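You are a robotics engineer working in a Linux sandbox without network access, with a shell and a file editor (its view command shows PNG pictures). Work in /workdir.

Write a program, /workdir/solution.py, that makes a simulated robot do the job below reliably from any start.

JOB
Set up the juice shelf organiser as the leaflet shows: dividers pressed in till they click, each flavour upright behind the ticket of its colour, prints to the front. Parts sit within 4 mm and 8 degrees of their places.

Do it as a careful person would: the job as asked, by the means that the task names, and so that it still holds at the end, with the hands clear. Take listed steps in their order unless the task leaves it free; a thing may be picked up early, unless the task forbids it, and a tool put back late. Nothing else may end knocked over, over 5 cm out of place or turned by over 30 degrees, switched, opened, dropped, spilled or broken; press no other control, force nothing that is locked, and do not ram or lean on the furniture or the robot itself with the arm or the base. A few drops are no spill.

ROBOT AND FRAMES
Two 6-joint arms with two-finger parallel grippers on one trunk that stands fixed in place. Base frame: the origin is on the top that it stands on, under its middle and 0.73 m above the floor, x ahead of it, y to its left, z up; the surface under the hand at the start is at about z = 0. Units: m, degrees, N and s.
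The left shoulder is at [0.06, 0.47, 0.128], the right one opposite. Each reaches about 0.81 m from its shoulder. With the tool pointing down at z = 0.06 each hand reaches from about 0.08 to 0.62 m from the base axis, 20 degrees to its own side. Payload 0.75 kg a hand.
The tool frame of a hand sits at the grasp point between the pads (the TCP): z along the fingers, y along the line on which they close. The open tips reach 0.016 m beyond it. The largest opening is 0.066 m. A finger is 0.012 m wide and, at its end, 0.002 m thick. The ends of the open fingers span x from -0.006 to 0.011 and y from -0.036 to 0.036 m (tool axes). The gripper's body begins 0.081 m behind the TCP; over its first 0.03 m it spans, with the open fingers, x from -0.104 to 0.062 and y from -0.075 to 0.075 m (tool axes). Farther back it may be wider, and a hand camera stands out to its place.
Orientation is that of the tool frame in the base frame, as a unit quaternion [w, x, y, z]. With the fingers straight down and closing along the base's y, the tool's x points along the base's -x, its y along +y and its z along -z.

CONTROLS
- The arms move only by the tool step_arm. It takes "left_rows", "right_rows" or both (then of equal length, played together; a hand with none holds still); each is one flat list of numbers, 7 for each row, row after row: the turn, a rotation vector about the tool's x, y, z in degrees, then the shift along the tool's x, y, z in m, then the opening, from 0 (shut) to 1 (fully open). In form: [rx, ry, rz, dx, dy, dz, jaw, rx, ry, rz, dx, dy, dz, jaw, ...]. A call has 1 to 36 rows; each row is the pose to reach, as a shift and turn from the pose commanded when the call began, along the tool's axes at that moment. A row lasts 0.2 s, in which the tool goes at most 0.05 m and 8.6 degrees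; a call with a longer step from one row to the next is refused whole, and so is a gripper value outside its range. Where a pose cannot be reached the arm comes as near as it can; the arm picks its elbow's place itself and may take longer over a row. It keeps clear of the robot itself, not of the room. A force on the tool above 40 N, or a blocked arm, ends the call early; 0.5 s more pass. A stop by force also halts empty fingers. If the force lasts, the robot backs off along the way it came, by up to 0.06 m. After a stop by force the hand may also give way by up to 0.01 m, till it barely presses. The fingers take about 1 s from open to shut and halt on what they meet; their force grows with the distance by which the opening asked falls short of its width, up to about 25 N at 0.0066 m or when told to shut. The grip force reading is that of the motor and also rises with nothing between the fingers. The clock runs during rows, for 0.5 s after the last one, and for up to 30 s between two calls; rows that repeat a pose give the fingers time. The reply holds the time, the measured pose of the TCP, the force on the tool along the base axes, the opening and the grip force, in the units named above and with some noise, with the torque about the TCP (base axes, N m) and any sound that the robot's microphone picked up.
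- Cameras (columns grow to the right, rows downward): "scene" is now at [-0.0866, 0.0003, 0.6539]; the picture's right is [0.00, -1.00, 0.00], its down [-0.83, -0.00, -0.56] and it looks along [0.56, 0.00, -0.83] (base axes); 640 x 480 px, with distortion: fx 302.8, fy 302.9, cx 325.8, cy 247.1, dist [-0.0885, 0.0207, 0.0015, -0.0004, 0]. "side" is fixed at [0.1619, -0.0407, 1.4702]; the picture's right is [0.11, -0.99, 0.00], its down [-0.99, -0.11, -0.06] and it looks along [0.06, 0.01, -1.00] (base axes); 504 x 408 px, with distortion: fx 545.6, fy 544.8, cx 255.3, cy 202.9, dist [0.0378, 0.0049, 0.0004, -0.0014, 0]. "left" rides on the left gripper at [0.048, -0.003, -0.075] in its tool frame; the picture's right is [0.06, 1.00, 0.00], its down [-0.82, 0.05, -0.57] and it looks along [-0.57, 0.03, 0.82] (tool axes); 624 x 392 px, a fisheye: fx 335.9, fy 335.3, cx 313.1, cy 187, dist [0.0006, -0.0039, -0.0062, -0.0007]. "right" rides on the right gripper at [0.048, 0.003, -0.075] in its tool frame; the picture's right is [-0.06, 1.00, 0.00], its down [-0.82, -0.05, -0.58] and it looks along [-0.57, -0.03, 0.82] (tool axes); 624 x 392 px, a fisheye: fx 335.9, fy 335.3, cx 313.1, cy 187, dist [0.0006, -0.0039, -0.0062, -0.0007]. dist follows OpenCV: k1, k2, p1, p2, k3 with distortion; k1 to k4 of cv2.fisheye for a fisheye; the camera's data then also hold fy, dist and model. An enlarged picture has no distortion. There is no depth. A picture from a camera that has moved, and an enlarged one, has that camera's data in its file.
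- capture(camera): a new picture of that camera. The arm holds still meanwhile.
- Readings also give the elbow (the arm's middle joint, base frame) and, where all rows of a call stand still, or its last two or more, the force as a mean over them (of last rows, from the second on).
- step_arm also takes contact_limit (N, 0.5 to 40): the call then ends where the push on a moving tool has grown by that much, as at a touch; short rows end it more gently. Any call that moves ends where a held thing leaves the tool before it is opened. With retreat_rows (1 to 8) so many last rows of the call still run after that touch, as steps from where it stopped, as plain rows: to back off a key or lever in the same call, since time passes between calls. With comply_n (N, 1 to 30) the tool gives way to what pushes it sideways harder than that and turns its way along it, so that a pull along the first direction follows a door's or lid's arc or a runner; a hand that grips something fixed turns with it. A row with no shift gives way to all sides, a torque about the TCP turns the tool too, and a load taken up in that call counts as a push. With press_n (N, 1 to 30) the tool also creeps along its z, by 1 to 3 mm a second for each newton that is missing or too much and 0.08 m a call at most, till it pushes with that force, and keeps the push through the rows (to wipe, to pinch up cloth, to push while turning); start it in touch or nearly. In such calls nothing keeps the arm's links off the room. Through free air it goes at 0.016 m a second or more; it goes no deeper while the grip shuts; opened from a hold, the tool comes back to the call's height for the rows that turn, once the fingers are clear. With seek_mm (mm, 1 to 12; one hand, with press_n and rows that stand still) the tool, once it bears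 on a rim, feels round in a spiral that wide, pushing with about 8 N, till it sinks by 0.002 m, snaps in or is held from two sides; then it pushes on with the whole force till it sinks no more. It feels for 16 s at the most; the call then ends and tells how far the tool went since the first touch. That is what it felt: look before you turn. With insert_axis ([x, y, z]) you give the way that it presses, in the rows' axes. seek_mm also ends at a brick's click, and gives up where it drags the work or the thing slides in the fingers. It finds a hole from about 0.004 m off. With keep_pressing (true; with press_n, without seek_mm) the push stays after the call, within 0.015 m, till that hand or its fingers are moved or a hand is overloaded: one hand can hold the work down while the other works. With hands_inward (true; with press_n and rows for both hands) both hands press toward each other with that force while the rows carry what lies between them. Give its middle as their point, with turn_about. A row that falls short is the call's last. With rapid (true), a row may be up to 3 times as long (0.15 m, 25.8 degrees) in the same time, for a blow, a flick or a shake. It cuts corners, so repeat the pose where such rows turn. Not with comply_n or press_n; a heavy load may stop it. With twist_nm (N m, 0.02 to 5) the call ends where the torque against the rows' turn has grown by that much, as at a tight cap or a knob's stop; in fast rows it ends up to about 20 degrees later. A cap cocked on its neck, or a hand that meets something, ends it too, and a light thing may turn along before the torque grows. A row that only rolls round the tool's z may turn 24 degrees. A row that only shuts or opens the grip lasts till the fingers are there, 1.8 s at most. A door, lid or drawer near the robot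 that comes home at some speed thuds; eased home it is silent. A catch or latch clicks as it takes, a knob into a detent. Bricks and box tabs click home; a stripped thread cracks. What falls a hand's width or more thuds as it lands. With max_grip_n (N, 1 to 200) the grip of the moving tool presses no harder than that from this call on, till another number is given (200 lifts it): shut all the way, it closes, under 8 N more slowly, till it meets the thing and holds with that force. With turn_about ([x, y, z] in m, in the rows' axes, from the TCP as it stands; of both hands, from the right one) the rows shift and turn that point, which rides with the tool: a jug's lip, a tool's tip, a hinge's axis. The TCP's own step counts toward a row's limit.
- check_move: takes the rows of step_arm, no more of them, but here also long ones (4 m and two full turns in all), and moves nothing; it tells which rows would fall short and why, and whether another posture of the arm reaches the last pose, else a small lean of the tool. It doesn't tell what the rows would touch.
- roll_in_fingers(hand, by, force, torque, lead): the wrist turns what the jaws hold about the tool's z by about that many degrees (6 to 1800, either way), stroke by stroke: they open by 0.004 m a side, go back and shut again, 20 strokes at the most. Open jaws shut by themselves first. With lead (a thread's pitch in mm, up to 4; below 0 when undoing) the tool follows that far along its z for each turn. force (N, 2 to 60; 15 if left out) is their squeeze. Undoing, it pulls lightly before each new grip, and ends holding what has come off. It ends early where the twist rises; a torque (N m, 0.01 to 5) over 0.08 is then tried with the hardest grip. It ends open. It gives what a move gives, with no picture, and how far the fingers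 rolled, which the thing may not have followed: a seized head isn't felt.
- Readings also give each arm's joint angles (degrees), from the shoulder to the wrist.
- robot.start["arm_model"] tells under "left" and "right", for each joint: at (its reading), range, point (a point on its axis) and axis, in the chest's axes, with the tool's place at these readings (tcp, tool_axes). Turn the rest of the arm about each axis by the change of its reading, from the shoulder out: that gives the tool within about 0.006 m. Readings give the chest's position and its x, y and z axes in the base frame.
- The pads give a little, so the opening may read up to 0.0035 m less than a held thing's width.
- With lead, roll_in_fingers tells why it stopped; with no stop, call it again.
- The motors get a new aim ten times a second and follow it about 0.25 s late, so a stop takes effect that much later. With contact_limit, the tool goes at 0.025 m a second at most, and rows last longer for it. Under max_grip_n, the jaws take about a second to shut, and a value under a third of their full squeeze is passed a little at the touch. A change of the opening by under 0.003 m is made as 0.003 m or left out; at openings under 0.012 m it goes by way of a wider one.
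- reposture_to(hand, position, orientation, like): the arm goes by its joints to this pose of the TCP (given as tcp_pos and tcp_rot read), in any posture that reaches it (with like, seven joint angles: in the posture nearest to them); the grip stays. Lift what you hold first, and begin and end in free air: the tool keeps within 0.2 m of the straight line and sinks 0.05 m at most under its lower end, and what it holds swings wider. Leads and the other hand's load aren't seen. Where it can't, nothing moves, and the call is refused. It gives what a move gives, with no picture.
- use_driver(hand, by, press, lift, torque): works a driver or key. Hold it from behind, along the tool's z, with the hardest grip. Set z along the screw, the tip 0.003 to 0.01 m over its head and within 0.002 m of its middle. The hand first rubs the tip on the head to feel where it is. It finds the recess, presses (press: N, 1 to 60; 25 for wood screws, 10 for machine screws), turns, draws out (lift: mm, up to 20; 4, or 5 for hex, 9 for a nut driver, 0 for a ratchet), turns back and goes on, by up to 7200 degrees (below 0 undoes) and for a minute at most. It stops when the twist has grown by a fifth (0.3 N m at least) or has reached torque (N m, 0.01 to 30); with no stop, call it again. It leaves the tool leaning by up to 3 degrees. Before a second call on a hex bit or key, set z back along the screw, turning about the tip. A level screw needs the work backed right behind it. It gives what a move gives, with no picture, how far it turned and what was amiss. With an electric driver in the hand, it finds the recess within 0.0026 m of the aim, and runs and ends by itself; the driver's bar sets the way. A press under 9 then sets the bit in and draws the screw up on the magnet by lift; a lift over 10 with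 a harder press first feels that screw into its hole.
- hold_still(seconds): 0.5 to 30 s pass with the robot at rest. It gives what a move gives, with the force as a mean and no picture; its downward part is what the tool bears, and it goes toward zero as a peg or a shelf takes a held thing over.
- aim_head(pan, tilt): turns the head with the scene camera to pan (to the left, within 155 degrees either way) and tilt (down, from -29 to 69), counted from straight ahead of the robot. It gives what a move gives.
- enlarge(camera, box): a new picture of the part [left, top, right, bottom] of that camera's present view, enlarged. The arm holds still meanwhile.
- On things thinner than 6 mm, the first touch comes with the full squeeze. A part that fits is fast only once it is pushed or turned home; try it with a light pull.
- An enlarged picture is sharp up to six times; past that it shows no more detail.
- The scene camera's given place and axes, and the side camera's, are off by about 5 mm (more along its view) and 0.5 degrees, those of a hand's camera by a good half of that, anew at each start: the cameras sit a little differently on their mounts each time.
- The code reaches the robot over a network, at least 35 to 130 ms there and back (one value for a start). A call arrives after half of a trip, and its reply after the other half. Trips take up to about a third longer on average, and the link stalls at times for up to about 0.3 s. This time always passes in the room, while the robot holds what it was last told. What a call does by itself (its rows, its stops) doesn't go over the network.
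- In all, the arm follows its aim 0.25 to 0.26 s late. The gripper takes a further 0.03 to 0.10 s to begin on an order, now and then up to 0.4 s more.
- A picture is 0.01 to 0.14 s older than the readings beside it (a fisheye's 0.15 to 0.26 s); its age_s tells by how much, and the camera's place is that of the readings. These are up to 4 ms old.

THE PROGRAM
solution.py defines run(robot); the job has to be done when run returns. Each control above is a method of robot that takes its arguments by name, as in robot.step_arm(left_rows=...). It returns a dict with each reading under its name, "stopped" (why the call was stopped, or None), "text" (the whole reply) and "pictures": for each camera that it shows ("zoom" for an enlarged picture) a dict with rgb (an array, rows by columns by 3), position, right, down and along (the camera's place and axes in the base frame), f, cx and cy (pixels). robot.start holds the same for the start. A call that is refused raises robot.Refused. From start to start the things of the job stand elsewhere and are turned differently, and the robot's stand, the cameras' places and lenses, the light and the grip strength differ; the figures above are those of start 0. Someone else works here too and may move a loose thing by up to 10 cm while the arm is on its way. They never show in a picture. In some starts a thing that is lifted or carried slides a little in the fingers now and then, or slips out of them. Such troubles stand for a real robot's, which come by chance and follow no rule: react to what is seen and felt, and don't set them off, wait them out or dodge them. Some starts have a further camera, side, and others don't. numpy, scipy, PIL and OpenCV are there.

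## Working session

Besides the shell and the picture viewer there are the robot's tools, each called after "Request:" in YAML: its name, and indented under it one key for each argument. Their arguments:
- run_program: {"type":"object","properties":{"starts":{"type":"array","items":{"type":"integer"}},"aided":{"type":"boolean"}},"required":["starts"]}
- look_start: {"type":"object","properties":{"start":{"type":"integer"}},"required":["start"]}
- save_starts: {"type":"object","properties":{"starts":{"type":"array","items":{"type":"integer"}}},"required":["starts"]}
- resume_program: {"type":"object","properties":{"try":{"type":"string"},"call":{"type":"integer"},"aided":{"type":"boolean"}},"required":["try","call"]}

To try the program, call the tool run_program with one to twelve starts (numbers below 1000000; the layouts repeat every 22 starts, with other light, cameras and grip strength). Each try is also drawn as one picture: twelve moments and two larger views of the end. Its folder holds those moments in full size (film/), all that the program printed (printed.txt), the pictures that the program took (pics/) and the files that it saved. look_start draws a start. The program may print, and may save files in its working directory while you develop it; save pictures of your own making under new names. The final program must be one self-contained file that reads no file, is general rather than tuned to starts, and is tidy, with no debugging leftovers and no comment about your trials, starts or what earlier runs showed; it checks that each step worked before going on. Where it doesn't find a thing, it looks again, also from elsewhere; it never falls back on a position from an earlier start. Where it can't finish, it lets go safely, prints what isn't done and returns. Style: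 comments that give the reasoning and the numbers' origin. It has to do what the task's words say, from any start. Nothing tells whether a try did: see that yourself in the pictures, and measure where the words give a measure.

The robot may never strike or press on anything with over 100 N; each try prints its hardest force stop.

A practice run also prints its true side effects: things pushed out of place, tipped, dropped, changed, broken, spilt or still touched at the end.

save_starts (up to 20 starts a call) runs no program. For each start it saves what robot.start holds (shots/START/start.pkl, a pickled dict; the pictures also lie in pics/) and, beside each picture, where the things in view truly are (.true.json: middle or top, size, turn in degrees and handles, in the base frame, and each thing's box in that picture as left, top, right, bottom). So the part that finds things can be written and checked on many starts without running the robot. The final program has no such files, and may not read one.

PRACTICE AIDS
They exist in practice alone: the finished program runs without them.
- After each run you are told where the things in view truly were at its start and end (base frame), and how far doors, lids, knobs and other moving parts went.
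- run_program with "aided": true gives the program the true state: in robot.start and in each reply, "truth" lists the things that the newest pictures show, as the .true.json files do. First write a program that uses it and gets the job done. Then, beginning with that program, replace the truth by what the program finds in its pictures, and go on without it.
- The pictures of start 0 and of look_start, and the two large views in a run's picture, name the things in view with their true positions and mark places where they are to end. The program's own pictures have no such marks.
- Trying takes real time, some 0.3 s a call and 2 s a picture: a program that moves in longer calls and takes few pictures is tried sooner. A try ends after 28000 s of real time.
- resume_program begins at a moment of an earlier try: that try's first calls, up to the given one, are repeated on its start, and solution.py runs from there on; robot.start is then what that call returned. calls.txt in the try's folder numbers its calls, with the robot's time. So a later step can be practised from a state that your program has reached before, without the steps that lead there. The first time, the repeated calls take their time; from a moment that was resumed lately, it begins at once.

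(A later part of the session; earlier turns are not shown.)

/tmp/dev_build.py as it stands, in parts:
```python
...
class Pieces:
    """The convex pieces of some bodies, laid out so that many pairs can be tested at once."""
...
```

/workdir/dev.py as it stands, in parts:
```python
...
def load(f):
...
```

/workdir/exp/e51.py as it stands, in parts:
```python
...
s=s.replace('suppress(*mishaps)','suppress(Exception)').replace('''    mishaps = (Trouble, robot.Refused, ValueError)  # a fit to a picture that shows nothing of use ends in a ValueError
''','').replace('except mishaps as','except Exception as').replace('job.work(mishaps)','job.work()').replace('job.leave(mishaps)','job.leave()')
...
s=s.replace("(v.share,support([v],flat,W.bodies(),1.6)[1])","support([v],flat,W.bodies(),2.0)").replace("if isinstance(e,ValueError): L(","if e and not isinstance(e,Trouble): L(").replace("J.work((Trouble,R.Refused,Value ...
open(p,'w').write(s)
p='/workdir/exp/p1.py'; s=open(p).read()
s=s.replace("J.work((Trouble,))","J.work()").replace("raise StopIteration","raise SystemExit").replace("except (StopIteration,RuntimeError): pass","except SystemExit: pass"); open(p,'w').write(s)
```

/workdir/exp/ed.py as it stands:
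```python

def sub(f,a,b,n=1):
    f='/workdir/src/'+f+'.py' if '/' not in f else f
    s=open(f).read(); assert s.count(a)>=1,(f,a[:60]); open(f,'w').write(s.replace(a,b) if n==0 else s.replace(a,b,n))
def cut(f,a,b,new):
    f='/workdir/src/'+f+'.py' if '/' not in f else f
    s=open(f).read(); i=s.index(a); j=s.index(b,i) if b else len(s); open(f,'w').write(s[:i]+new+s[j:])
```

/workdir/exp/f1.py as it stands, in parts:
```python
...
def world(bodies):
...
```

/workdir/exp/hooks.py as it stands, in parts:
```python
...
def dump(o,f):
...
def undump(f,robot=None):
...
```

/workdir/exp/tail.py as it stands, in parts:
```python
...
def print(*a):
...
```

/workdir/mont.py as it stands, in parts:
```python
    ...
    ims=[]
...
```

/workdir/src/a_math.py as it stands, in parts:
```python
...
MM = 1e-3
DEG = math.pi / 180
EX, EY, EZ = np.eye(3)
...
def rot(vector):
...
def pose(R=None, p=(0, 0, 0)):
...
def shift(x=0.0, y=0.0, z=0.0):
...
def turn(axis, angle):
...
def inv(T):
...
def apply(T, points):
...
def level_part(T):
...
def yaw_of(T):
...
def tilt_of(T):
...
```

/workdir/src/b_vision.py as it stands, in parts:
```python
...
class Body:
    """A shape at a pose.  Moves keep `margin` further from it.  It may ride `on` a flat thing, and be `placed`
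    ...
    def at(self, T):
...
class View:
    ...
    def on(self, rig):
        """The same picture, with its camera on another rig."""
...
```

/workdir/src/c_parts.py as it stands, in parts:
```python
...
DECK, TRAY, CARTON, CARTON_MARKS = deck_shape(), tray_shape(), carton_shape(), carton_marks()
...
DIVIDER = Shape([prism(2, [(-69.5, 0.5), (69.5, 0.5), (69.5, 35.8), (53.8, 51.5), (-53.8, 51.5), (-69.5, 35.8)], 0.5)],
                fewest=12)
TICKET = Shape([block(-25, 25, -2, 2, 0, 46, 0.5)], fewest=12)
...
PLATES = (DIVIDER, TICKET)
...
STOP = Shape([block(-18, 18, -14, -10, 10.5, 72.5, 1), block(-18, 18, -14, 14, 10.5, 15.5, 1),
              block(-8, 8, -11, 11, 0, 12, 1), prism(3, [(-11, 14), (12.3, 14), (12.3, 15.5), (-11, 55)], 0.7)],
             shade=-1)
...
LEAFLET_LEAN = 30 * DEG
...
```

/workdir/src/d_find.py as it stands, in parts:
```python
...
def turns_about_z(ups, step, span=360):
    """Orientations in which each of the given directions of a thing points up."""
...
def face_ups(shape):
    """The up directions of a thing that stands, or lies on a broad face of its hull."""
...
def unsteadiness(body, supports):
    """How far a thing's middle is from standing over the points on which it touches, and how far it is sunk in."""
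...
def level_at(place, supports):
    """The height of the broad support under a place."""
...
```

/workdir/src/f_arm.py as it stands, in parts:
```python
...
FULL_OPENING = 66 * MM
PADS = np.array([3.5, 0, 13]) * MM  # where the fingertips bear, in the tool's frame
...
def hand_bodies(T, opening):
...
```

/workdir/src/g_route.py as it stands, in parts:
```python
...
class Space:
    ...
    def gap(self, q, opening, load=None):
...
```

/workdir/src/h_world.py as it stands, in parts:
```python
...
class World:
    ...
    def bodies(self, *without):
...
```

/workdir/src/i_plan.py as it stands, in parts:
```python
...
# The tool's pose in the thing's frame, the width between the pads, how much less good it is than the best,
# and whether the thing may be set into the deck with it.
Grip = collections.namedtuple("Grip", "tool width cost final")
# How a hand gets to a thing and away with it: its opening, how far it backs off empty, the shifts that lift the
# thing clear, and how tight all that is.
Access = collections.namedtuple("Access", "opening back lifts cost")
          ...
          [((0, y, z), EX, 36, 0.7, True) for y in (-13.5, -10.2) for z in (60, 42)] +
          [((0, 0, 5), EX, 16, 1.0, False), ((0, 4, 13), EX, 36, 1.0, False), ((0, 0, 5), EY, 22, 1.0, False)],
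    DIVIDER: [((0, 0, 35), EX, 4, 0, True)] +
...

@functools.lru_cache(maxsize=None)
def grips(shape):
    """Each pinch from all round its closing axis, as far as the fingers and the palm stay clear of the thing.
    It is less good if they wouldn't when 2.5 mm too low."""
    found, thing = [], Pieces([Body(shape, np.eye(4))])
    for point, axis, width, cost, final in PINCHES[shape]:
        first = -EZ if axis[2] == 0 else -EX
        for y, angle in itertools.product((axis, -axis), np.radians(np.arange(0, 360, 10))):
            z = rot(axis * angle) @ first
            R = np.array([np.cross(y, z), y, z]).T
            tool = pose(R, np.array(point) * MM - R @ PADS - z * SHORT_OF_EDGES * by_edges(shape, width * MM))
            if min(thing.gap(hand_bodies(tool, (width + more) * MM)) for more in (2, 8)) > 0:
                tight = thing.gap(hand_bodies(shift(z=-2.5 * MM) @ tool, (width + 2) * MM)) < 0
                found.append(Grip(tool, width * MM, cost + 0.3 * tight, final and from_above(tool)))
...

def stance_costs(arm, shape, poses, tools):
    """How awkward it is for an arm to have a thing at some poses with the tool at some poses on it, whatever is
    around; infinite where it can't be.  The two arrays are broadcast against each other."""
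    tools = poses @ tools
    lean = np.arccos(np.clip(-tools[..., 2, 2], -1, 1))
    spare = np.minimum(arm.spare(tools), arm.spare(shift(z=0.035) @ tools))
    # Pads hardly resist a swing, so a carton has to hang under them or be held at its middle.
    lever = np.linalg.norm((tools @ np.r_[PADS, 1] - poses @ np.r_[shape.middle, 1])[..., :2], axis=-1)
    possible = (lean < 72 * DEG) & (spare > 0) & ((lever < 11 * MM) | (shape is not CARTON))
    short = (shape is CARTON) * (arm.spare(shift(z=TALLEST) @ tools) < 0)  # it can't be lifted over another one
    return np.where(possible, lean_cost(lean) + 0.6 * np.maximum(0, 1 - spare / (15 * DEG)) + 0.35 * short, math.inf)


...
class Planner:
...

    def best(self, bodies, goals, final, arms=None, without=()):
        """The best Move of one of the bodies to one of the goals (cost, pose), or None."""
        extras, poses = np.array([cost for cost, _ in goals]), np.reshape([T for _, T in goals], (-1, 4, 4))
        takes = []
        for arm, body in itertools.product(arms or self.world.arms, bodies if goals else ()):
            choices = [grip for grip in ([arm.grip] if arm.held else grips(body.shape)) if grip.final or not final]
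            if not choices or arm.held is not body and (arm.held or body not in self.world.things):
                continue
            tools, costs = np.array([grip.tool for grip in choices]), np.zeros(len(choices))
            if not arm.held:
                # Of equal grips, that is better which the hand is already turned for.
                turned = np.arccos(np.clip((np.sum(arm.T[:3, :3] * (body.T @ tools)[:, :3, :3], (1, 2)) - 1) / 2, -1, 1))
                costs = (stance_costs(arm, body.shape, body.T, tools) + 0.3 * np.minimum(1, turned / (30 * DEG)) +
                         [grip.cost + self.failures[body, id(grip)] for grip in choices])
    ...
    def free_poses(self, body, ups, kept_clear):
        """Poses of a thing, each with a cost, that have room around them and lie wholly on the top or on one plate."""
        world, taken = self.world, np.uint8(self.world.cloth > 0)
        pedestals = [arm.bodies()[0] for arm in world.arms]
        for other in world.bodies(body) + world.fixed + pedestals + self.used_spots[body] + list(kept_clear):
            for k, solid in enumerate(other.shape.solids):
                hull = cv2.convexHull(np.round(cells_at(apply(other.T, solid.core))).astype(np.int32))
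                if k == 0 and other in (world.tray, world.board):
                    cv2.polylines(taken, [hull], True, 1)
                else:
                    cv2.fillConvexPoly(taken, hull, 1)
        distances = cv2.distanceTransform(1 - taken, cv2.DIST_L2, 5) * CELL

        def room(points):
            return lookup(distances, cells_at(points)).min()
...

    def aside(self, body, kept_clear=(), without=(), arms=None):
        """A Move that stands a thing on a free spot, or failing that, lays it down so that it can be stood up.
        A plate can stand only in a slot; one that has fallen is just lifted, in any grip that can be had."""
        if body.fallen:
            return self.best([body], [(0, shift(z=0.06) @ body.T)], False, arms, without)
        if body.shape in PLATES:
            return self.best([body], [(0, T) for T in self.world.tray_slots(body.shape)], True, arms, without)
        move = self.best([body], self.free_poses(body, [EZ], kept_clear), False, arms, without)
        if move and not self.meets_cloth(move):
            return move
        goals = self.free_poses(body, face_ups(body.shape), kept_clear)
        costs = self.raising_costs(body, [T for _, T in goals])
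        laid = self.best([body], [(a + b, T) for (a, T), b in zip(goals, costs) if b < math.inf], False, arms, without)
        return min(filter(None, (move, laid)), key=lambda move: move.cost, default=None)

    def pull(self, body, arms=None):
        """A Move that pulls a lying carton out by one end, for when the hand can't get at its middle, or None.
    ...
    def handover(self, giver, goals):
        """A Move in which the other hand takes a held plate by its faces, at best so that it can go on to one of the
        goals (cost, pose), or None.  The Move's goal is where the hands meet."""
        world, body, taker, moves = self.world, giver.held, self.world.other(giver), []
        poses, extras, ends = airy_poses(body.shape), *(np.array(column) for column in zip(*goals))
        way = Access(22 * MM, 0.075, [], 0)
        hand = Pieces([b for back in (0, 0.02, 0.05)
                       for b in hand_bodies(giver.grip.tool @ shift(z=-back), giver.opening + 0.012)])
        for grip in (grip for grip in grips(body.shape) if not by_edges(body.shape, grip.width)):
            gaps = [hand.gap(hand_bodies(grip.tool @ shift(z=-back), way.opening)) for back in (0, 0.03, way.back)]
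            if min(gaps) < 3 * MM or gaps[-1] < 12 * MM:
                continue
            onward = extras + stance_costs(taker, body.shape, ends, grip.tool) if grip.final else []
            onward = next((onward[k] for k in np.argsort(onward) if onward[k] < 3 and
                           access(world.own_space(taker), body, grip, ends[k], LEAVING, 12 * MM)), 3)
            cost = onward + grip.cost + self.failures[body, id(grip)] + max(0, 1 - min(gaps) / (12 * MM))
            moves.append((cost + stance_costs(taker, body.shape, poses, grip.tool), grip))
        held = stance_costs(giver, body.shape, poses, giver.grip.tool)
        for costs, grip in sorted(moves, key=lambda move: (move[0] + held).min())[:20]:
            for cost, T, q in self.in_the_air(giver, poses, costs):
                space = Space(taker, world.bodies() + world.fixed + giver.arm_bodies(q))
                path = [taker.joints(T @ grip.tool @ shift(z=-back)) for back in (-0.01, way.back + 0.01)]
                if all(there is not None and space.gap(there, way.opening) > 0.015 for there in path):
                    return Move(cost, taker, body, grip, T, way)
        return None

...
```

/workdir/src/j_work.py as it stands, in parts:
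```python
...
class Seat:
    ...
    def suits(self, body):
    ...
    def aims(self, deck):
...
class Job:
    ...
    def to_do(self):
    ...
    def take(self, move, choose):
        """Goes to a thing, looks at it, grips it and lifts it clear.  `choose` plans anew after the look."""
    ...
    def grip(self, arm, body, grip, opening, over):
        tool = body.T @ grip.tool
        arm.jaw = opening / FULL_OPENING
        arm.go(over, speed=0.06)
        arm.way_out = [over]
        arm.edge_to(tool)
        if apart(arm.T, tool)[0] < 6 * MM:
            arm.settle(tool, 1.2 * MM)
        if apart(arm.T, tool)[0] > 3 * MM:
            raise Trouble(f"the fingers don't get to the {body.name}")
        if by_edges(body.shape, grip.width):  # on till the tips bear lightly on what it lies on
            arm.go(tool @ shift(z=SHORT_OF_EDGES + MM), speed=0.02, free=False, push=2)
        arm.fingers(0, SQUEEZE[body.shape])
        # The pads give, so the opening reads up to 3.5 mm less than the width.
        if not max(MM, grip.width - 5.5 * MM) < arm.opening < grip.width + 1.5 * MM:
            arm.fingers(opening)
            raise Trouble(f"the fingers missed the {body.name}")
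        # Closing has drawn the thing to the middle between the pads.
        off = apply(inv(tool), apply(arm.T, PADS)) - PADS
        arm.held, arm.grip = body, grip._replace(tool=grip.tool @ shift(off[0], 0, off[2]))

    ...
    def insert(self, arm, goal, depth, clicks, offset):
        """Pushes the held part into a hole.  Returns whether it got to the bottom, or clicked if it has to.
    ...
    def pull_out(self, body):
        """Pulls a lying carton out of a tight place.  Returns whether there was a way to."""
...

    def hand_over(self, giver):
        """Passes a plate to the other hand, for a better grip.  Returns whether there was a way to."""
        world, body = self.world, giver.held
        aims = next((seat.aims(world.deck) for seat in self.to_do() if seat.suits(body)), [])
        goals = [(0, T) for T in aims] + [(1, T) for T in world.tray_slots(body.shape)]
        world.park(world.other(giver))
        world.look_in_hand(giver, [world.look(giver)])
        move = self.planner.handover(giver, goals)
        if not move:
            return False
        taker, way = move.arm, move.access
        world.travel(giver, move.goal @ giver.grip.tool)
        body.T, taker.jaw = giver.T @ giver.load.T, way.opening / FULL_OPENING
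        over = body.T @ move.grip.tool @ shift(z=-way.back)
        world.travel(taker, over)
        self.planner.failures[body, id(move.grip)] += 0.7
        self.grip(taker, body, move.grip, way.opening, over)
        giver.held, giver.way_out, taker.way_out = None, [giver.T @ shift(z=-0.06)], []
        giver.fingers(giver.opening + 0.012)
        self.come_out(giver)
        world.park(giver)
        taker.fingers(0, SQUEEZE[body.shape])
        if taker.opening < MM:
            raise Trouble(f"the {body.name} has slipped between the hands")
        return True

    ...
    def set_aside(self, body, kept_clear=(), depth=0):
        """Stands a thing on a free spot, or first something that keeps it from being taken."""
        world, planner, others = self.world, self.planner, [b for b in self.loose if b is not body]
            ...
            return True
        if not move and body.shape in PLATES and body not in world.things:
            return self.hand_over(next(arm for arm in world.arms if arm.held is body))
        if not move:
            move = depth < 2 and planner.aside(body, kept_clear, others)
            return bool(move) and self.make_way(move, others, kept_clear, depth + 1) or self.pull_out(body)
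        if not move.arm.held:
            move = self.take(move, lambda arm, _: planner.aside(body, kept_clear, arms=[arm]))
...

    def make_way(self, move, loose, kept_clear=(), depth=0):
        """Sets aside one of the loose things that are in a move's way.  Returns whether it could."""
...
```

```bash
cd /workdir && cat exp/hooks.py; cat exp/tail.py; cat exp/drops.py | head -60; cat ev; sed -n 80,120p dev.py
```

```text
# ---- dev only: pickling of shapes and views
import pickle,os,sys,time,traceback
_SH={k:v for k,v in list(globals().items()) if isinstance(v,Shape)}; _SH.update({'F-1':FINGERS[-1],'F1':FINGERS[1]})
class Pk(pickle.Pickler):
    def persistent_id(s,o):
        if isinstance(o,Shape): return next(('S',k) for k,v in _SH.items() if v is o)
        if type(o).__name__=='Proxy': return ('R',0)
        if isinstance(o,type) and o.__name__ in globals() and globals()[o.__name__] is o and o.__module__ not in('builtins','collections','numpy'): return ('C',o.__name__)
class Upk(pickle.Unpickler):
    robot=None
    def persistent_load(s,p): return _SH[p[1]] if p[0]=='S' else globals()[p[1]] if p[0]=='C' else s.robot
def _vstate(v): return dict(v.__dict__,made={})
View.__getstate__=_vstate
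def dump(o,f):
    with open(f,'wb') as h: Pk(h).dump(o)
def undump(f,robot=None):
    u=Upk(open(f,'rb')); u.robot=robot; o=u.load()
    for a in getattr(getattr(o,'world',None),'arms',[]):
        if not hasattr(a,'guard'): a.guard=Body(GUARD,shift(*a.shoulder[:2,3]))
    w=getattr(o,'world',None)
    if w is not None and not hasattr(w,'cloth'): w.cloth=cloth_heights(w.table) if w.table else np.zeros((288,160))
    return o
def overlay(view,bodies,others,s=1.0):
    im=cv2.resize((255*(view.rgb/255.)**.6).astype(np.uint8)[:,:,::-1].copy(),None,fx=s,fy=s,interpolation=cv2.INTER_CUBIC)
    for b in bodies:
        l=Outline(view,b,others,gap=4,most=3000)
        if len(l):
            for uv,k in zip(l.uv,l.met()): cv2.circle(im,tuple(int(round(x*16)) for x in ((uv+.5)*s-.5)),14,(0,255,0) if k>.4 else (0,0,255),-1,cv2.LINE_AA,4)
    return im
# ---- dev only: logging
class Proxy:
    def __init__(s,r,n=0): s.r=r; s.n=n; s.start=r.start; s.Refused=r.Refused; s.t=0; s.truth=[]
    def __getattr__(s,k):
        f=getattr(s.r,k)
        def call(**a):
            s.n+=1
            try: out=f(**a)
            except s.Refused as e: L('REFUSED',k,str(e)[:300]); raise
            s.t=out.get('time',s.t); s.truth=out.get('truth') or s.truth
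            if out.get('stopped'): L('STOPPED',k,out['stopped'][:200])
            for l in out['text'].splitlines():
                if l.startswith('heard'): L(l[:80])
            return out
        return call
class Limit(BaseException): pass
def L(*a):
    with open('log.txt','a') as h: h.write('%d %.0f '%(R.n,R.t)+' '.join('%.2f'%x if isinstance(x,float) else str(x) for x in a)+'\n')
def V(d): return '['+' '.join('%.1f'%x for x in d)+']'
def D6(A,B): return V(between(np.eye(4),inv(A)@B)/np.array([MM]*3+[DEG]*3))
def shot(tag,views,bodies,others):
    for k,v in enumerate(views): cv2.imwrite(f'dbg/{R.n:04d}_{tag}{k}.jpg',overlay(v,bodies,others))
def hook(cls,name):
    def deco(g):
        f=getattr(cls,name); setattr(cls,name,lambda *a,**k:g(f,*a,**k))
    return deco
def true_in_deck(body):
    d=[t for t in R.truth if t['name']=='lane deck']; c=[t for t in R.truth if np.linalg.norm(np.array(t.get('centre',[9,9,9]))-body.middle)<.02]
    if not d or not c: return ''
    D=flat_pose(*d[0]['centre'][:2],0,d[0]['yaw']*DEG)
    return 'TRUE '+V(apply(inv(D),c[0]['centre'])/MM)+' yaw %.0f tilt %s'%(wrap((c[0]['yaw']-d[0]['yaw'])*DEG)/DEG,c[0].get('tilt'))
@hook(World,'look')
def _(f,W,arm,flat=None,point=None):
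    T=flat and flat.T; pic=Arm.picture
    def keep(*a): W.last=pic(*a); return W.last
    Arm.picture=keep
    try: v=f(W,arm,flat,point)
    except Trouble:
        dump((W.last,W.bodies(),flat),f'dbg/{R.n:04d}_lookfail.pkl'); shot('lookfail',[W.last],[flat],W.bodies()); raise
    finally: Arm.picture=pic
    if flat: L(' look',flat.name,D6(T,flat.T),'local',D6(arm.modelled(arm.q),arm.T),'sup %.2f %d'%support([v],flat,W.bodies(),2.0))
    return v
@hook(World,'look_at')
def _(f,W,arm,b):
    T=b.T
    try: return f(W,arm,b)
    finally:
        L(' look_at',b.name,D6(T,b.T),'share %.2f'%evidence([W.last],b.at(b.T),W.bodies(b))[1]); shot('at',[W.last],[b],W.bodies()); dump((W.last,W.bodies(b),b,T),f'dbg/{R.n:04d}_at.pkl')
@hook(World,'look_in_hand')
def _(f,W,arm,views):
    g=arm.grip; s=f(W,arm,views); b=arm.held
    L(' in_hand',b.name,D6(inv(g.tool),inv(arm.grip.tool)),'share',s,'views',len(views),'open %.1f'%(arm.opening/MM),held_truth(W,arm)); shot('hand',views,[b.at(arm.T@inv(arm.grip.tool))],W.bodies()); dump((views,W.bodies(),b,arm.T,g,arm.grip,W.deck,arm.opening),f'dbg/{R.n:04d}_hand.pkl')
    return s
@hook(Job,'grip')
def _(f,J,arm,b,g,o,over):
    L('grip',arm.hand,b.name,V(b.middle/MM),'at',V(apply(g.tool,PADS)/MM),'w %.0f lean %.0f open %.0f'%(g.width/MM,180-tilt_of(b.T@g.tool)/DEG,o/MM))
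    try: return f(J,arm,b,g,o,over)
    finally: L(' gripped %.1f'%(arm.opening/MM),D6(b.T@g.tool,arm.T))
GOAL=[None]; JOB=[None]
@hook(Arm,'follow')
def _(f,arm,*legs,**k):
    try: return f(arm,*legs,**k)
    finally:
        G=GOAL[0]
        if arm.held and arm.held.shape is CARTON and JOB[0] and np.linalg.norm(arm.T[:2,3]-JOB[0].world.deck.T[:2,3])<.12 and arm.T[2,3]<.19:
            Dk=JOB[0].world.deck.T; P=inv(Dk)@arm.T@inv(arm.grip.tool)
            L('    step foot',V(P[:3,3]/MM),'swing %.1f'%(P[1,2]/DEG),held_truth(JOB[0].world,arm))
        if G is not None and k.get('push') is not None: L('   f',k['push'],D6(G,arm.T@inv(arm.grip.tool)),V(arm.reply[arm.hand+'_force']))
def _low(f,J,arm,goal,*a):
    GOAL[0]=goal
    try: r=f(J,arm,goal,*a)
    finally: GOAL[0]=None
    L(' lower',arm.held.name,r is not None and r is not False and bool(np.any(r)),V(goal[:3,3]/MM),'lean %.0f'%(180-tilt_of(arm.T)/DEG),D6(goal,arm.T@inv(arm.grip.tool)),held_truth(J.world,arm)); return r
hook(Job,'insert')(_low); hook(Job,'set_down')(_low)
@hook(World,'search')
def _(f,W,view,*a):
    m=list(W.missing); f(W,view,*a)
    if m and view is not W.table: shot('hunt',[view],W.things,W.bodies()); dump((view,W.bodies(),m),f'dbg/{R.n:04d}_hunt.pkl')
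    if m and W.deck.on is None and len(m)<9: L(' search',[(b.name,V(b.middle/MM),'%.0f'%(tilt_of(b.T)/DEG),'%.2f'%evidence([view],b,W.bodies())[1]) for b in m if b not in W.missing],len(W.missing))
@hook(Job,'check')
def _(f,J,seat,b,arm=None):
    try: return f(J,seat,b,arm)
    finally:
        d,a=seat.error(J.world.deck,b); L(' check',seat.name,seat.part is b,'%.1f mm %.1f deg'%(d/MM,a/DEG),V(apply(inv(J.world.deck.T),b.middle)/MM),true_in_deck(b))
_bo=best_of
def best_of(views,*a,**k):
    global VIEWS; VIEWS=views; return _bo(views,*a,**k)
@hook(Job,'sight')
def _(f,J,arm,seat,b):
    s=f(J,arm,seat,b); W=J.world; L(' sight %.2f'%s,len(VIEWS),*(() if arm else ('HEAD',V(apply(inv(W.deck.T),b.middle)/MM),true_in_deck(b)))); shot('check',VIEWS,[b,W.deck],W.bodies())
    if b.shape is CARTON or s<.35: dump((VIEWS,W.bodies(),b,true_in_deck(b)),f'dbg/{R.n:04d}_check.pkl')
    return s
def held_truth(W,arm):
    b=arm.held.at(arm.T@inv(arm.grip.tool)); return V(apply(inv(W.deck.T),b.middle)/MM)+' '+true_in_deck(b)
@hook(World,'survey')
def _(f,W):
    try: return f(W)
    finally:
        L('survey missing',[b.name for b in W.missing]); shot('survey',[W.table],W.bodies(),W.bodies()); dump((W.table,W.bodies()),f'dbg/{R.n:04d}_survey.pkl')
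@hook(World,'first_survey')
def _(f,W):
    f(W); L('first deck',V(W.deck.T[:2,3]/MM),'%.0f tray'%(yaw_of(W.deck.T)/DEG),V(W.tray.T[:2,3]/MM),'missing',[b.name for b in W.missing],W.lanes,[b.tint for b in W.things if b.shape is TICKET]); shot('survey',[W.table],W.bodies(),W.bodies())
@hook(World,'calibrate')
def _(f,W,arm):
    f(W,arm); L('calibrated',arm.hand,len(arm.sightings),V(arm.errors[:6]/DEG),'cam',D6(np.eye(4),arm.camera_error))
@hook(Job,'to_do')
def _(f,J):
    if sys._getframe(2).f_code.co_name=='work' and R.n!=getattr(R,'last',-1):
        R.last=R.n; JOB[0]=J
        t,J.world.table=J.world.table,None; fl,J.planner.failures=J.planner.failures,collections.Counter()
        dump(J,f'snap/{R.n}.pkl'); J.world.table=t; J.planner.failures=fl; L('-- snap')
        if time.time()-T0>LIMIT or STOP_AT and f(J)[0].name==STOP_AT: raise Limit
    return f(J)
_print=print
def print(*a):
    L('PRINT',*a); _print(*a); e=sys.exc_info()[1]
    if e and not isinstance(e,Trouble): L(traceback.format_exc()[-700:])
_run=run
def run(robot):
    global R,T0
    T0=time.time(); os.makedirs('dbg',exist_ok=True); os.makedirs('snap',exist_ok=True); R=Proxy(robot,int(os.path.basename(RESUME)[:-4]) if RESUME else 0)
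    try:
        if RESUME:
            cv2.setNumThreads(1); J=undump(RESUME,R); J.work(); print('Not done:',[s.name for s in J.to_do()])
        else: _run(R)
    except BaseException: L(traceback.format_exc()); _print(traceback.format_exc()[-500:])
    import resource; _print('calls',R.n,'robot %.0f s wall %.0f s mem %d MB'%(R.t,time.time()-T0,resource.getrusage(0).ru_maxrss/1024))
@hook(Job,'hand_over')
def _(f,J,g):
    b=g.held; r=f(J,g); t=J.world.other(g); L('handover',b.name,r,t.held and (V(apply(t.grip.tool,PADS)/MM),t.grip.final,'%.1f'%(t.opening/MM))); return r
@hook(Job,'show')
def _(f,J,arm):
    g=arm.grip; f(J,arm); L('show',arm.held.name,'unread',arm.held.unread,D6(g.tool,arm.grip.tool),arm.grip.final); shot('show',VIEWS,[arm.held.at(arm.T@arm.load.T)],[])
@hook(Arm,'is_barred')
def _(f,arm,T):
    r=f(arm,T)
    if r: L('BARRED',arm.hand,V(T[:3,3]/MM),arm.guard.margin/MM)
    return r
@hook(Job,'pull_out')
def _(f,J,body):
    r=f(J,body); L('PULL',body.name,r); return r
# ---- dev only: let things fall on their way, to practise the recovery
DROPS={}
@hook(World,'travel')
def _(f,W,arm,T):
    b=arm.held
    if 'rng' not in DROPS and W.tray: DROPS['rng']=np.random.default_rng(int(abs(W.tray.T[0,3])*1e6)); DROPS['left']=dict(DROP_PLAN)
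    key=b and (b.name if b.shape is TICKET else {DIVIDER:'divider',STOP:'stop',CARTON:'carton'}.get(b.shape))
    key='ticket' if b and b.shape is TICKET else key
    if b and sys._getframe(2).f_code.co_name=='hover' and not getattr(b,'dropped',0) and DROPS['left'].get(key,0)>0:
        b.dropped=1; DROPS['left'][key]-=1
        legs=W.space(arm).route(arm.q,arm.joints(T),arm.opening,arm.load)
        P=filled_in([arm.q]+[q for leg in legs for q in leg],2*DEG); fr=DROPS['rng'].uniform(.05,1)
        arm.follow(list(P[1:max(2,int(fr*len(P)))]))
        arm.fingers(arm.opening+.012); arm.fingers(0); L('DROPPED',b.name,'%.2f'%fr,V(apply(arm.T@arm.load.T,b.shape.middle)/MM))
        raise Trouble('dev drop')
    return f(W,arm,T)
#!/bin/sh
# ./ev RUN : notable events
grep -e PRINT -e 'survey missing \[.[a-z]' -e ' check' -e 'lower.*False' -e DROPPED -e handover -e show -e ' search' -e STOPPED -e REFUSED -e Error -e 'heard: [^s]' /workdir/runs/$1/log.txt | grep -v 'check.*True 0.0' | sed 's/Looking again//; s/ yaw.*//; s/PRINT //; s/ carton//; s/ deg / /; s/ [0-9]*\.[0-9]\]/]/g' | awk '{k=$3$4$5$6$7; c[k]++; if(c[k]<=2 || $3=="check") {$2=""; print}}' | cut -c1-120
    return dict(pics[0],rgb=out,f=f,cx=cx,cy=cy)

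def scene(s,f=1100.):
    if os.path.exists(f'/workdir/exp/sc{s}.pkl'):
        rgb,f,c,T=pickle.load(open(f'/workdir/exp/sc{s}.pkl','rb')); return View(rgb,f,c,Rig(T))
    Z=zooms(rundir(s))[:12]; rig=Rig(camera_pose(Z[0])); m=mosaic(Z,f)
    V=[mkview(p,rig) for p in Z]; V=V[5:7]+V[9:11]+V[1:3]+[V[i] for i in (4,8,0,7,11,3)]
    return reproject(V,rig,np.eye(4),f,(m['cx'],m['cy']),m['rgb'].shape[1::-1])
def truth(s):
    return pickle.load(open(f'/workdir/runs/{rundir(s)}/log.pkl','rb'))[0]
import time

class FakeRobot:
    def __init__(s,n=0): s.start=pickle.load(open(f'/workdir/shots/{n}/start.pkl','rb'))
def down(x,y,z,yaw=0.0): return flat_pose(x,y,z,yaw)@turn(EY,math.pi)
def parked():
    A=[Arm(FakeRobot(),h) for h in ('left','right')]
    for a in A: a.q=a.joints(down(.27,.48*a.side,.28))
    return A
exec(open('/workdir/exp/hooks.py').read())
def first_view(run):
    Z=zooms(run)[:12]; rig=Rig(camera_pose(Z[0])); return reproject([mkview(p,rig) for p in Z],rig,np.eye(4),1100,(1100,660),(2200,1210))
```

```bash
cd /workdir && cat > exp/s24.py <<'EOF'
from dev import *
snap=sys.argv[1]; N=int(sys.argv[2]); kind=sys.argv[3] if len(sys.argv)>3 else 'stop'
J=undump(snap,None); W=J.world; P=J.planner
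seat=next(s for s in J.to_do() if s.shape is {'stop':STOP,'carton':CARTON}[kind])
body=next(b for b in J.loose if seat.suits(b))
print('deck',W.deck.T[:2,3],'leaflet',W.leaflet.T[:2,3],yaw_of(W.leaflet.T)/DEG,'todo',len(J.to_do()))
rng=np.random.default_rng(1); ups=face_ups(body.shape); print(ups)
others=Pieces(W.bodies(body)+W.fixed+[a.bodies()[0] for a in W.arms])
res=collections.Counter(); bad=[]
n=0
t0=time.time()
while n<N:
    k=rng.integers(len(ups)); R=rot(EZ*rng.uniform(0,6.28))@turns_about_z(ups[k:k+1],360)[0]
    x,y=rng.uniform(.1,.5),rng.uniform(-.3,.3)
    z=level_at((x,y),W.flats)-(body.shape.rim@R[2]).min()
    T=pose(R,np.array([x,y,z+.0003])-R@body.shape.middle*[1,1,0])
    if others.gap([body.at(T)])<-0.0002 or unsteadiness(body.at(T),W.flats)>2*MM: continue
    n+=1; body.T=T; body.on=next((f for f in W.flats if level_at(body.middle,[f])>0),None)
    loose=[b for b in J.loose if b is not body]
    goals=[(0,T) for T in seat.aims(W.deck)]
    r='direct' if P.best([body],goals,True) else 'aside' if P.aside(body,[W.deck]) else 'way' if P.aside(body,[W.deck],loose) else 'pull' if kind=='carton' and P.pull(body) else 'NONE'
    res[r,k]+=1
    if r=='NONE': bad.append(T); print('NONE up',k,(body.middle/MM).round(),'on',body.on and body.on.name,'leaflet gap %.0f'%(Pieces([W.leaflet]).gap([body])/MM),'deck frame',(apply(inv(W.deck.T),body.middle)/MM).round(),flush=True)
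print(sorted(res.items()),time.time()-t0)
pickle.dump(bad,open(f'exp/bad_{kind}_{os.path.basename(snap)}','wb'))
EOF
for s in 185 208; do ./py -c "
from dev import *
J=undump('runs/041_start72/snap/$s.pkl',None); print([s.name for s in J.to_do()][:3],len(J.to_do()))"; done; timeout 550 ./py exp/s24.py runs/041_start72/snap/208.pkl 100
```

```text
['back stop', 'back stop', 'back stop'] 12
['back stop', 'back stop', 'guava ticket'] 11
deck [0.23 0.04] leaflet [0.54 0.06] -87.39958585405284 todo 11
[[ 0.    1.    0.  ]
 [-1.    0.    0.  ]
 [ 1.    0.    0.  ]
 [ 0.   -0.92 -0.39]
 [ 0.    0.    1.  ]]
NONE up 3 [139. 145.   5.] on None leaflet gap 30 deck frame [-78. 110.   5.]
NONE up 3 [ 492. -182.   13.] on board leaflet gap 28 deck frame [ 233. -255.   13.]
NONE up 3 [ 346. -150.   13.] on board leaflet gap 30 deck frame [  92. -207.   13.]
NONE up 3 [485.  88.   5.] on None leaflet gap 23 deck frame [258.  13.   5.]
NONE up 3 [455. 244.   5.] on None leaflet gap 30 deck frame [247. 171.   5.]
NONE up 3 [ 402. -194.   13.] on board leaflet gap 30 deck frame [ 143. -257.   13.]
[(('NONE', np.int64(3)), 6), (('aside', np.int64(0)), 6), (('aside', np.int64(1)), 12), (('aside', np.int64(2)), 14), (('aside', np.int64(3)), 6), (('direct', np.int64(0)), 2), (('direct', np.int64(1)), 13), (('direct', np.int64(2)), 9), (('direct', np.int64(4)), 28), (('way', np.int64(2)), 1), (('way', np.int64(3)), 3)] 74.40617895126343
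```

```bash
cd /workdir && cat > exp/s25.py <<'EOF'
from dev import *
snap=sys.argv[1]; N=int(sys.argv[2]); shape={'ticket':TICKET,'divider':DIVIDER}[sys.argv[3]]
J=undump(snap,None); W=J.world; P=J.planner
seat=next(s for s in J.to_do() if s.shape is shape)
body=next(b for b in W.things if seat.suits(b) and b.on is W.tray)
rng=np.random.default_rng(1); ups=[u for u in face_ups(shape) if abs(u[2])<.5 and abs(u[1 if shape is TICKET else 0])>.9]; print(ups)
others=Pieces(W.bodies(body)+W.fixed+[a.bodies()[0] for a in W.arms])
res=collections.Counter(); n=0; t0=time.time(); bad=[]
while n<N:
    k=rng.integers(len(ups)); R=rot(EZ*rng.uniform(0,6.28))@turns_about_z(ups[k:k+1],360)[0]
    x,y=rng.uniform(.1,.48),rng.uniform(-.3,.35)
    z=level_at((x,y),W.flats)-(body.shape.rim@R[2]).min()
    T=pose(R,np.array([x,y,z+.0003])-R@body.shape.middle*[1,1,0])
    if others.gap([body.at(T)])<-0.0002 or unsteadiness(body.at(T),W.flats)>2*MM: continue
    n+=1; body.T=T; body.fallen=True; body.on=next((f for f in W.flats if level_at(body.middle,[f])>0),None)
    loose=[b for b in J.loose if b is not body]
    r='aside' if P.aside(body,[W.deck]) else 'way' if P.aside(body,[W.deck],loose) else 'NONE'
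    res[r]+=1
    if r=='NONE': bad.append(T); print('NONE',(body.middle/MM).round(),'on',body.on and body.on.name,'gaps',[(b.name,int(g/MM)) for b in W.bodies(body) if b is not body.on for g in [Pieces([b]).gap([body])] if g<.025],flush=True)
print(sorted(res.items()),time.time()-t0)
pickle.dump(bad,open(f'exp/bad_{sys.argv[3]}','wb'))
EOF
(timeout 560 ./py exp/s24.py runs/041_start72/snap/378.pkl 80 carton > /tmp/c.txt 2>&1 &) ; timeout 250 ./py exp/s25.py runs/041_start72/snap/258.pkl 80 ticket;  timeout 250 ./py exp/s25.py runs/041_start72/snap/115.pkl 50 divider; sleep 20; cat /tmp/c.txt
```

```text
[array([0., 1., 0.]), array([ 0., -1.,  0.])]
[('aside', 80)] 13.637826919555664
[array([1., 0., 0.]), array([-1.,  0.,  0.])]
[('aside', 47), ('way', 3)] 9.684403419494629
```

```bash
cd /workdir && sleep 120; cat /tmp/c.txt
```

```text
deck [0.23 0.04] leaflet [0.54 0.06] -87.39958585405284 todo 5
[[ 0.  0.  1.]
 [ 0.  1.  0.]
 [-1.  0.  0.]
 [ 1.  0.  0.]
 [ 0. -1.  0.]
 [ 0.  0. -1.]]
[(('aside', np.int64(1)), 9), (('aside', np.int64(2)), 18), (('aside', np.int64(3)), 11), (('aside', np.int64(4)), 9), (('aside', np.int64(5)), 21), (('direct', np.int64(0)), 12)] 79.55978107452393
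```

```bash
cd /workdir && cat > exp/s26.py <<'EOF'
import sys; sys.path.insert(0,'/workdir/exp')
from ed import *
sub('i_plan','''        if body.fallen:
            return self.best([body], [(0, shift(z=0.06) @ body.T)], False, arms, without)
''','''        if body.fallen:
            return self.lift(body, without, arms)
''')
sub('i_plan','''    def aside(self, body, kept_clear=(), without=(), arms=None):
        """A Move that stands a thing on a free spot, or failing that, lays it down so that it can be stood up.
        A plate can stand only in a slot; one that has fallen is just lifted, in any grip that can be had."""
''','''    def lift(self, body, without=(), arms=None):
        """A Move that just lifts a thing, in any grip that can be had."""
        return self.best([body], [(0, shift(z=0.06) @ body.T)], False, arms, without)

    def aside(self, body, kept_clear=(), without=(), arms=None):
        """A Move that stands a thing on a free spot, or failing that, lays it down so that it can be stood up.
        A plate can stand only in a slot; one that has fallen is just lifted."""
''')
EOF
python3 exp/s26.py; cat > exp/s27.py <<'EOF'
from dev import *
J=undump('runs/041_start72/snap/208.pkl',None); W=J.world; P=J.planner
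N=int(sys.argv[1]); near=sys.argv[2]
seat=next(s for s in J.to_do() if s.shape is STOP)
body=next(b for b in J.loose if seat.suits(b))
rng=np.random.default_rng(2); ups=face_ups(STOP)
others=Pieces(W.bodies(body)+W.fixed+[a.bodies()[0] for a in W.arms])
N_=Pieces({'leaflet':[W.leaflet],'deck':[W.deck],'tray':[W.tray],'post':W.fixed[:2],'div':[b for b in W.things if b.shape is DIVIDER]}[near])
res=collections.Counter(); n=0; t0=time.time(); bad=[]
while n<N:
    k=rng.integers(4); R=rot(EZ*rng.uniform(0,6.28))@turns_about_z(ups[k:k+1],360)[0]
    x,y=rng.uniform(.03,.56),rng.uniform(-.3,.4)
    z=level_at((x,y),W.flats)-(body.shape.rim@R[2]).min()
    T=pose(R,np.array([x,y,z+.0003])-R@body.shape.middle*[1,1,0])
    if N_.gap([body.at(T)])>.012 or others.gap([body.at(T)])<-0.0002 or unsteadiness(body.at(T),W.flats)>2*MM: continue
    n+=1; body.T=T; body.on=next((f for f in W.flats if level_at(body.middle,[f])>0),None)
    loose=[b for b in J.loose if b is not body]
    m=P.lift(body,loose)
    res[int(k),bool(m),bool(m and getattr(m.grip,'square',None))]+=1
    if not m: bad.append(T)
print(near,sorted(res.items()),'%.0f s'%(time.time()-t0))
pickle.dump(bad,open(f'exp/bad_{near}.pkl','wb'))
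EOF
for n in leaflet deck; do timeout 280 ./py exp/s27.py 60 $n & done; wait; for n in tray div; do timeout 280 ./py exp/s27.py 60 $n & done; wait
```

```text
leaflet [((0, False, False), 1), ((0, True, False), 5), ((1, True, False), 20), ((2, False, False), 1), ((2, True, False), 15), ((3, True, False), 18)] 13 s
deck [((0, False, False), 1), ((0, True, False), 18), ((1, True, False), 16), ((2, True, False), 11), ((3, False, False), 2), ((3, True, False), 12)] 20 s
tray [((0, False, False), 1), ((0, True, False), 10), ((1, False, False), 1), ((1, True, False), 21), ((2, True, False), 18), ((3, True, False), 9)] 17 s
div [((0, False, False), 1), ((0, True, False), 13), ((1, True, False), 17), ((2, False, False), 5), ((2, True, False), 13), ((3, False, False), 4), ((3, True, False), 7)] 21 s
```

```bash
cd /workdir && cat > exp/s28.py <<'EOF'
import sys; sys.path.insert(0,'/workdir/exp')
from ed import *
sub('i_plan','''# and whether the thing may be set into the deck with it.
Grip = collections.namedtuple("Grip", "tool width cost final")
''','''# whether the thing may be set into the deck with it, and for a skewed grip, what that becomes as the fingers shut.
Grip = collections.namedtuple("Grip", "tool width cost final squared", defaults=[None])
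''')
sub('i_plan','''def stance_costs(arm, shape, poses, tools):''','''@functools.lru_cache(maxsize=None)
def skewed_grips(shape):
    """The grips turned by 20 degrees off their closing axes, for tight places.  A light thing turns square to the pads."""
    found, thing = [], Pieces([Body(shape, np.eye(4))])
    for grip, axis in itertools.product(grips(shape), (EX, -EX, EZ, -EZ)):
        tool = grip.tool @ shift(*PADS) @ turn(axis, 20 * DEG) @ shift(*-PADS)
        widths = np.arange(grip.width + 2 * MM, min(grip.width + 18 * MM, FULL_OPENING - 5 * MM), 3 * MM)
        width = next((w for w in widths if thing.gap(hand_bodies(tool, w + 2 * MM)) > 0), None)
        found += [Grip(tool, width, grip.cost, False, grip)] if width else []
    return found


def stance_costs(arm, shape, poses, tools):''')
sub('i_plan','''    def best(self, bodies, goals, final, arms=None, without=()):''','''    def best(self, bodies, goals, final, arms=None, without=(), grips_of=grips):''')
sub('i_plan','''([arm.grip] if arm.held else grips(body.shape))''','''([arm.grip] if arm.held else grips_of(body.shape))''')
sub('i_plan','''        return self.best([body], [(0, shift(z=0.06) @ body.T)], False, arms, without)
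''','''        goals = [(0, shift(z=0.06) @ body.T)]
        return self.best([body], goals, False, arms, without) or self.best([body], goals, False, arms, without, skewed_grips)
''')
sub('i_plan','''        """A Move in which the other hand takes a held plate by its faces, at best so that it can go on to one of the
        goals (cost, pose), or None.  The Move's goal is where the hands meet."""''','''        """A Move in which the other hand takes a held part, a plate by its faces, at best so that it can go on to one
        of the goals (cost, pose), or None.  The Move's goal is where the hands meet."""''')
sub('i_plan','''        way = Access(22 * MM, 0.075, [], 0)
''','')
sub('i_plan','''            gaps = [hand.gap(hand_bodies(grip.tool @ shift(z=-back), way.opening))''','''            way = Access(grip.width + 18 * MM, 0.075, [], 0)  # wide enough for the errors of both arms
            gaps = [hand.gap(hand_bodies(grip.tool @ shift(z=-back), way.opening))''')
sub('i_plan','''grip.tool), grip))
''','''grip.tool), grip, way))
''')
sub('i_plan','''        for costs, grip in sorted(moves,''','''        for costs, grip, way in sorted(moves,''')
sub('j_work','''        # The pads give, so the opening reads up to 3.5 mm less than the width.
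''','''        grip = grip.squared or grip
        # The pads give, so the opening reads up to 3.5 mm less than the width.
''')
sub('j_work','''    def hand_over(self, giver):
        """Passes a plate to''','''    def pick_up(self, body):
        """Lifts a back stop that one hand can't stand up, to be handed over.  Returns whether there was a way to."""
        planned = body.shape is STOP and body in self.world.things and self.planner.lift(body)
        if planned:
            self.take(planned, lambda arm, _: self.planner.lift(body, arms=[arm]))
        return bool(planned)

    def hand_over(self, giver):
        """Passes a part to''')
sub('j_work','''        if not move and body.shape in PLATES and body not in world.things:''','''        if not move and body.shape is not CARTON and body not in world.things:''')
sub('j_work','''            move = depth < 2 and planner.aside(body, kept_clear, others)
            return bool(move) and self.make_way(move, others, kept_clear, depth + 1) or self.pull_out(body)
''','''            move = depth < 2 and (planner.aside(body, kept_clear, others) or body.shape is STOP and planner.lift(body, others))
            return self.pick_up(body) or move and self.make_way(move, others, kept_clear, depth + 1) or self.pull_out(body)
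''')
EOF
python3 exp/s28.py; sed -i "s/getattr(m.grip,'square',None)/m.grip.squared/" exp/s27.py; for n in leaflet deck; do timeout 280 ./py exp/s27.py 60 $n & done; wait; for n in tray div; do timeout 280 ./py exp/s27.py 60 $n & done; wait
```

```text
leaflet [((0, True, False), 5), ((0, True, True), 1), ((1, True, False), 20), ((2, True, False), 15), ((2, True, True), 1), ((3, True, False), 18)] 14 s
deck [((0, False, False), 1), ((0, True, False), 18), ((1, True, False), 16), ((2, True, False), 11), ((3, False, False), 1), ((3, True, False), 12), ((3, True, True), 1)] 24 s
tray [((0, True, False), 10), ((0, True, True), 1), ((1, True, False), 21), ((1, True, True), 1), ((2, True, False), 18), ((3, True, False), 9)] 19 s
div [((0, False, False), 1), ((0, True, False), 13), ((1, True, False), 17), ((2, False, False), 3), ((2, True, False), 13), ((2, True, True), 2), ((3, False, False), 2), ((3, True, False), 7), ((3, True, True), 2)] 36 s
```

```bash
cd /workdir && cat > exp/s29.py <<'EOF'
from dev import *
J=undump('runs/041_start72/snap/208.pkl',None); W=J.world; P=J.planner
body=next(b for b in J.loose if b.shape is STOP)
for n in ('div','deck'):
  for T in pickle.load(open(f'exp/bad_{n}.pkl','rb')):
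    body.T=T; D=inv(W.deck.T)@T
    print(n,(apply(D,STOP.middle)/MM).round(),'base',(body.middle/MM).round(),'up',T[2,:3].round(2),'z axis in deck',D[:3,2].round(2),[(b.name,int(g/MM)) for b in W.bodies(body)+W.fixed if b is not W.deck for g in [Pieces([b]).gap([body])] if g<.02])
print(len(grips(STOP)),len(skewed_grips(STOP)))
EOF
./py exp/s29.py
```

```text
div [-67. -29.  21.] base [166.   7.  21.] up [ 0.   -0.92 -0.39] z axis in deck [ 0.02 -0.92 -0.39] [('divider', 11), ('divider', 13), ('back stop', 13)]
div [-12.  -7.  30.] base [219.  36.  30.] up [0. 1. 0.] z axis in deck [ 0.02 -1.    0.  ] [('divider', 0), ('back stop', 17)]
div [-70. -20.  34.] base [163.  16.  34.] up [1. 0. 0.] z axis in deck [-0.31  0.95  0.  ] [('divider', 3), ('divider', 13), ('back stop', 10)]
div [  4. -27.  34.] base [237.  18.  34.] up [1. 0. 0.] z axis in deck [ 0.29 -0.96  0.  ] [('divider', 13), ('divider', 3)]
div [ -4. -11.  21.] base [227.  33.  21.] up [ 0.   -0.92 -0.39] z axis in deck [ 0.2  -0.9  -0.39] [('divider', 2), ('divider', 9), ('back stop', 19)]
div [ -5. -10.  34.] base [226.  34.  34.] up [1. 0. 0.] z axis in deck [-0.3   0.95  0.  ] [('divider', 1), ('divider', 15), ('back stop', 18)]
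deck [-67. -29.  21.] base [166.   7.  21.] up [ 0.   -0.92 -0.39] z axis in deck [ 0.02 -0.92 -0.39] [('divider', 11), ('divider', 13), ('back stop', 13)]
deck [-12.  -7.  30.] base [219.  36.  30.] up [0. 1. 0.] z axis in deck [ 0.02 -1.    0.  ] [('divider', 0), ('back stop', 17)]
680 2514
```

```bash
cd /workdir && cat > exp/s30.py <<'EOF'
import sys; sys.path.insert(0,'/workdir/exp')
from ed import *
sub('i_plan','''          [((0, 0, 5), EX, 16, 1.0, False),''','''          [((x, -12, z), EY, 4, 1.0, False) for x in (-11, 11) for z in (28, 45)] +
          [((0, 0, 5), EX, 16, 1.0, False),''')
EOF
python3 exp/s30.py; cat > exp/s31.py <<'EOF'
from dev import *
J=undump('runs/041_start72/snap/208.pkl',None); W=J.world; P=J.planner
body=next(b for b in J.loose if b.shape is STOP); loose=[b for b in J.loose if b is not body]
seat=next(s for s in J.to_do() if s.shape is STOP)
def desc(g): return (apply(g.tool,PADS)/MM).round(),'w %.0f'%(g.width/MM),g.final,bool(g.squared)
for f in ('bad_div.pkl','bad_stop_208.pkl'):
  for T in pickle.load(open('exp/'+f,'rb')):
    body.T=T; t0=time.time(); m=P.lift(body,loose)
    print(m and (m.arm.hand,desc(m.grip)),end=' -> ')
    if m:
        a=m.arm; q=a.q; a.held,a.grip=body,m.grip.squared or m.grip; W.things.remove(body); op=a.opening; a.opening=a.grip.width
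        h=P.handover(a,[(0,T) for T in seat.aims(W.deck)])
        print('aside',bool(P.aside(body,[W.deck])),'handover',h and (desc(h.grip),'%.1f'%h.cost),end='')
        a.held=None; W.things.append(body); a.opening=op
    print(' %.0f s'%(time.time()-t0))
EOF
./py exp/s31.py
```

```text
None ->  4 s
None ->  2 s
('right', (array([ 11., -12.,  28.]), 'w 4', False, False)) -> aside True handover ((array([  0., -12.,  62.]), 'w 4', np.True_, False), '1.1') 5 s
('left', (array([ 11., -12.,  28.]), 'w 4', False, False)) -> aside True handover ((array([  0., -12.,  62.]), 'w 4', np.True_, False), '1.9') 4 s
None ->  2 s
('left', (array([ 11., -12.,  28.]), 'w 4', False, False)) -> aside True handover ((array([  0., -12.,  62.]), 'w 4', np.True_, False), '1.6') 4 s
('left', (array([  0., -14.,  42.]), 'w 36', np.False_, False)) -> aside False handover ((array([  0., -12.,  62.]), 'w 4', np.True_, False), '2.2') 4 s
('right', (array([  0., -13.,  42.]), 'w 36', np.False_, False)) -> aside False handover ((array([  0., -12.,  62.]), 'w 4', np.True_, False), '2.1') 4 s
('right', (array([  0., -14.,  42.]), 'w 36', np.False_, False)) -> aside False handover ((array([  0., -12.,  62.]), 'w 4', np.True_, False), '1.8') 5 s
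('left', (array([  0., -14.,  60.]), 'w 36', np.False_, False)) -> aside False handover ((array([  0., -12.,  62.]), 'w 4', np.True_, False), '1.9') 3 s
('left', (array([  0., -14.,  42.]), 'w 36', np.False_, False)) -> aside False handover ((array([  0., -12.,  62.]), 'w 4', np.True_, False), '1.9') 4 s
('right', (array([  0., -14.,  42.]), 'w 36', np.False_, False)) -> aside False handover ((array([  0., -12.,  62.]), 'w 4', np.True_, False), '1.8') 4 s
```

```bash
cd /workdir && cat > exp/s32.py <<'EOF'
import sys; sys.path.insert(0,'/workdir/exp')
from ed import *
sub('i_plan','''        pedestals = [arm.bodies()[0] for arm in world.arms]
        for other in world.bodies(body) + world.fixed + pedestals +''','''        pedestals = [arm.bodies()[0] for arm in world.arms]
        # A thing that fell over at the leaflet's foot would be hard to get at, so 4 cm are left free there.
        foot = world.leaflet.at(level_part(world.leaflet.T) @ shift(y=-0.04) @ turn(EX, -LEAFLET_LEAN))
        for other in world.bodies(body) + world.fixed + pedestals + [foot] +''')
EOF
grep -n "LEAFLET_LEAN" src/*.py; ./py -c "
from dev import *
for s in (138,162):
  J=undump('runs/041_start72/snap/%d.pkl'%s,None); W=J.world; print([s.name for s in J.to_do()][:3],len(J.to_do()))
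print((level_part(W.leaflet.T)@turn(EX,-LEAFLET_LEAN)-W.leaflet.T).round(3))
for b in W.bodies(): print(b.name,(b.middle/MM).round(),'%.0f'%(tilt_of(b.T)/DEG),end='; ')
"
```

```text
src/c_parts.py:99:LEAFLET_LEAN = 30 * DEG
src/d_find.py:170:    return flat_pose(x, y, 1.5 * MM, yaw) @ turn(EX, -LEAFLET_LEAN)
['divider', 'divider', 'back stop'] 14
['divider', 'back stop', 'back stop'] 13
[[ 0.   -0.01  0.01  0.  ]
 [-0.   -0.    0.    0.  ]
 [ 0.   -0.01 -0.01 -0.  ]
 [ 0.    0.    0.    0.  ]]
deck [230.  45.   8.] 0; tray [338. 381.  11.] 0; board [ 366. -274.    4.] 0; leaflet [616.  65. 131.] 29; divider [382. 496.  34.] 0; guava ticket [249. 287.  31.] 0; orange ticket [235. 361.  31.] 0; litchi ticket [221. 435.  31.] 0; guava carton [459. -63.  19.] 89; orange carton [ 266. -393.   68.] 0; orange carton [ 489. -321.   68.] 1; litchi carton [ 368. -492.   27.] 85; guava carton [ 102. -158.   60.] 0; litchi carton [ 174. -148.   60.] 0; back stop [445. 212.  14.] 90; back stop [435. 353.  44.] 4; back stop [130. 229.  36.] 0; divider [132.  33.  30.] 0; divider [198.  41.  30.] 0; divider [263.  49.  30.] 0; 
```

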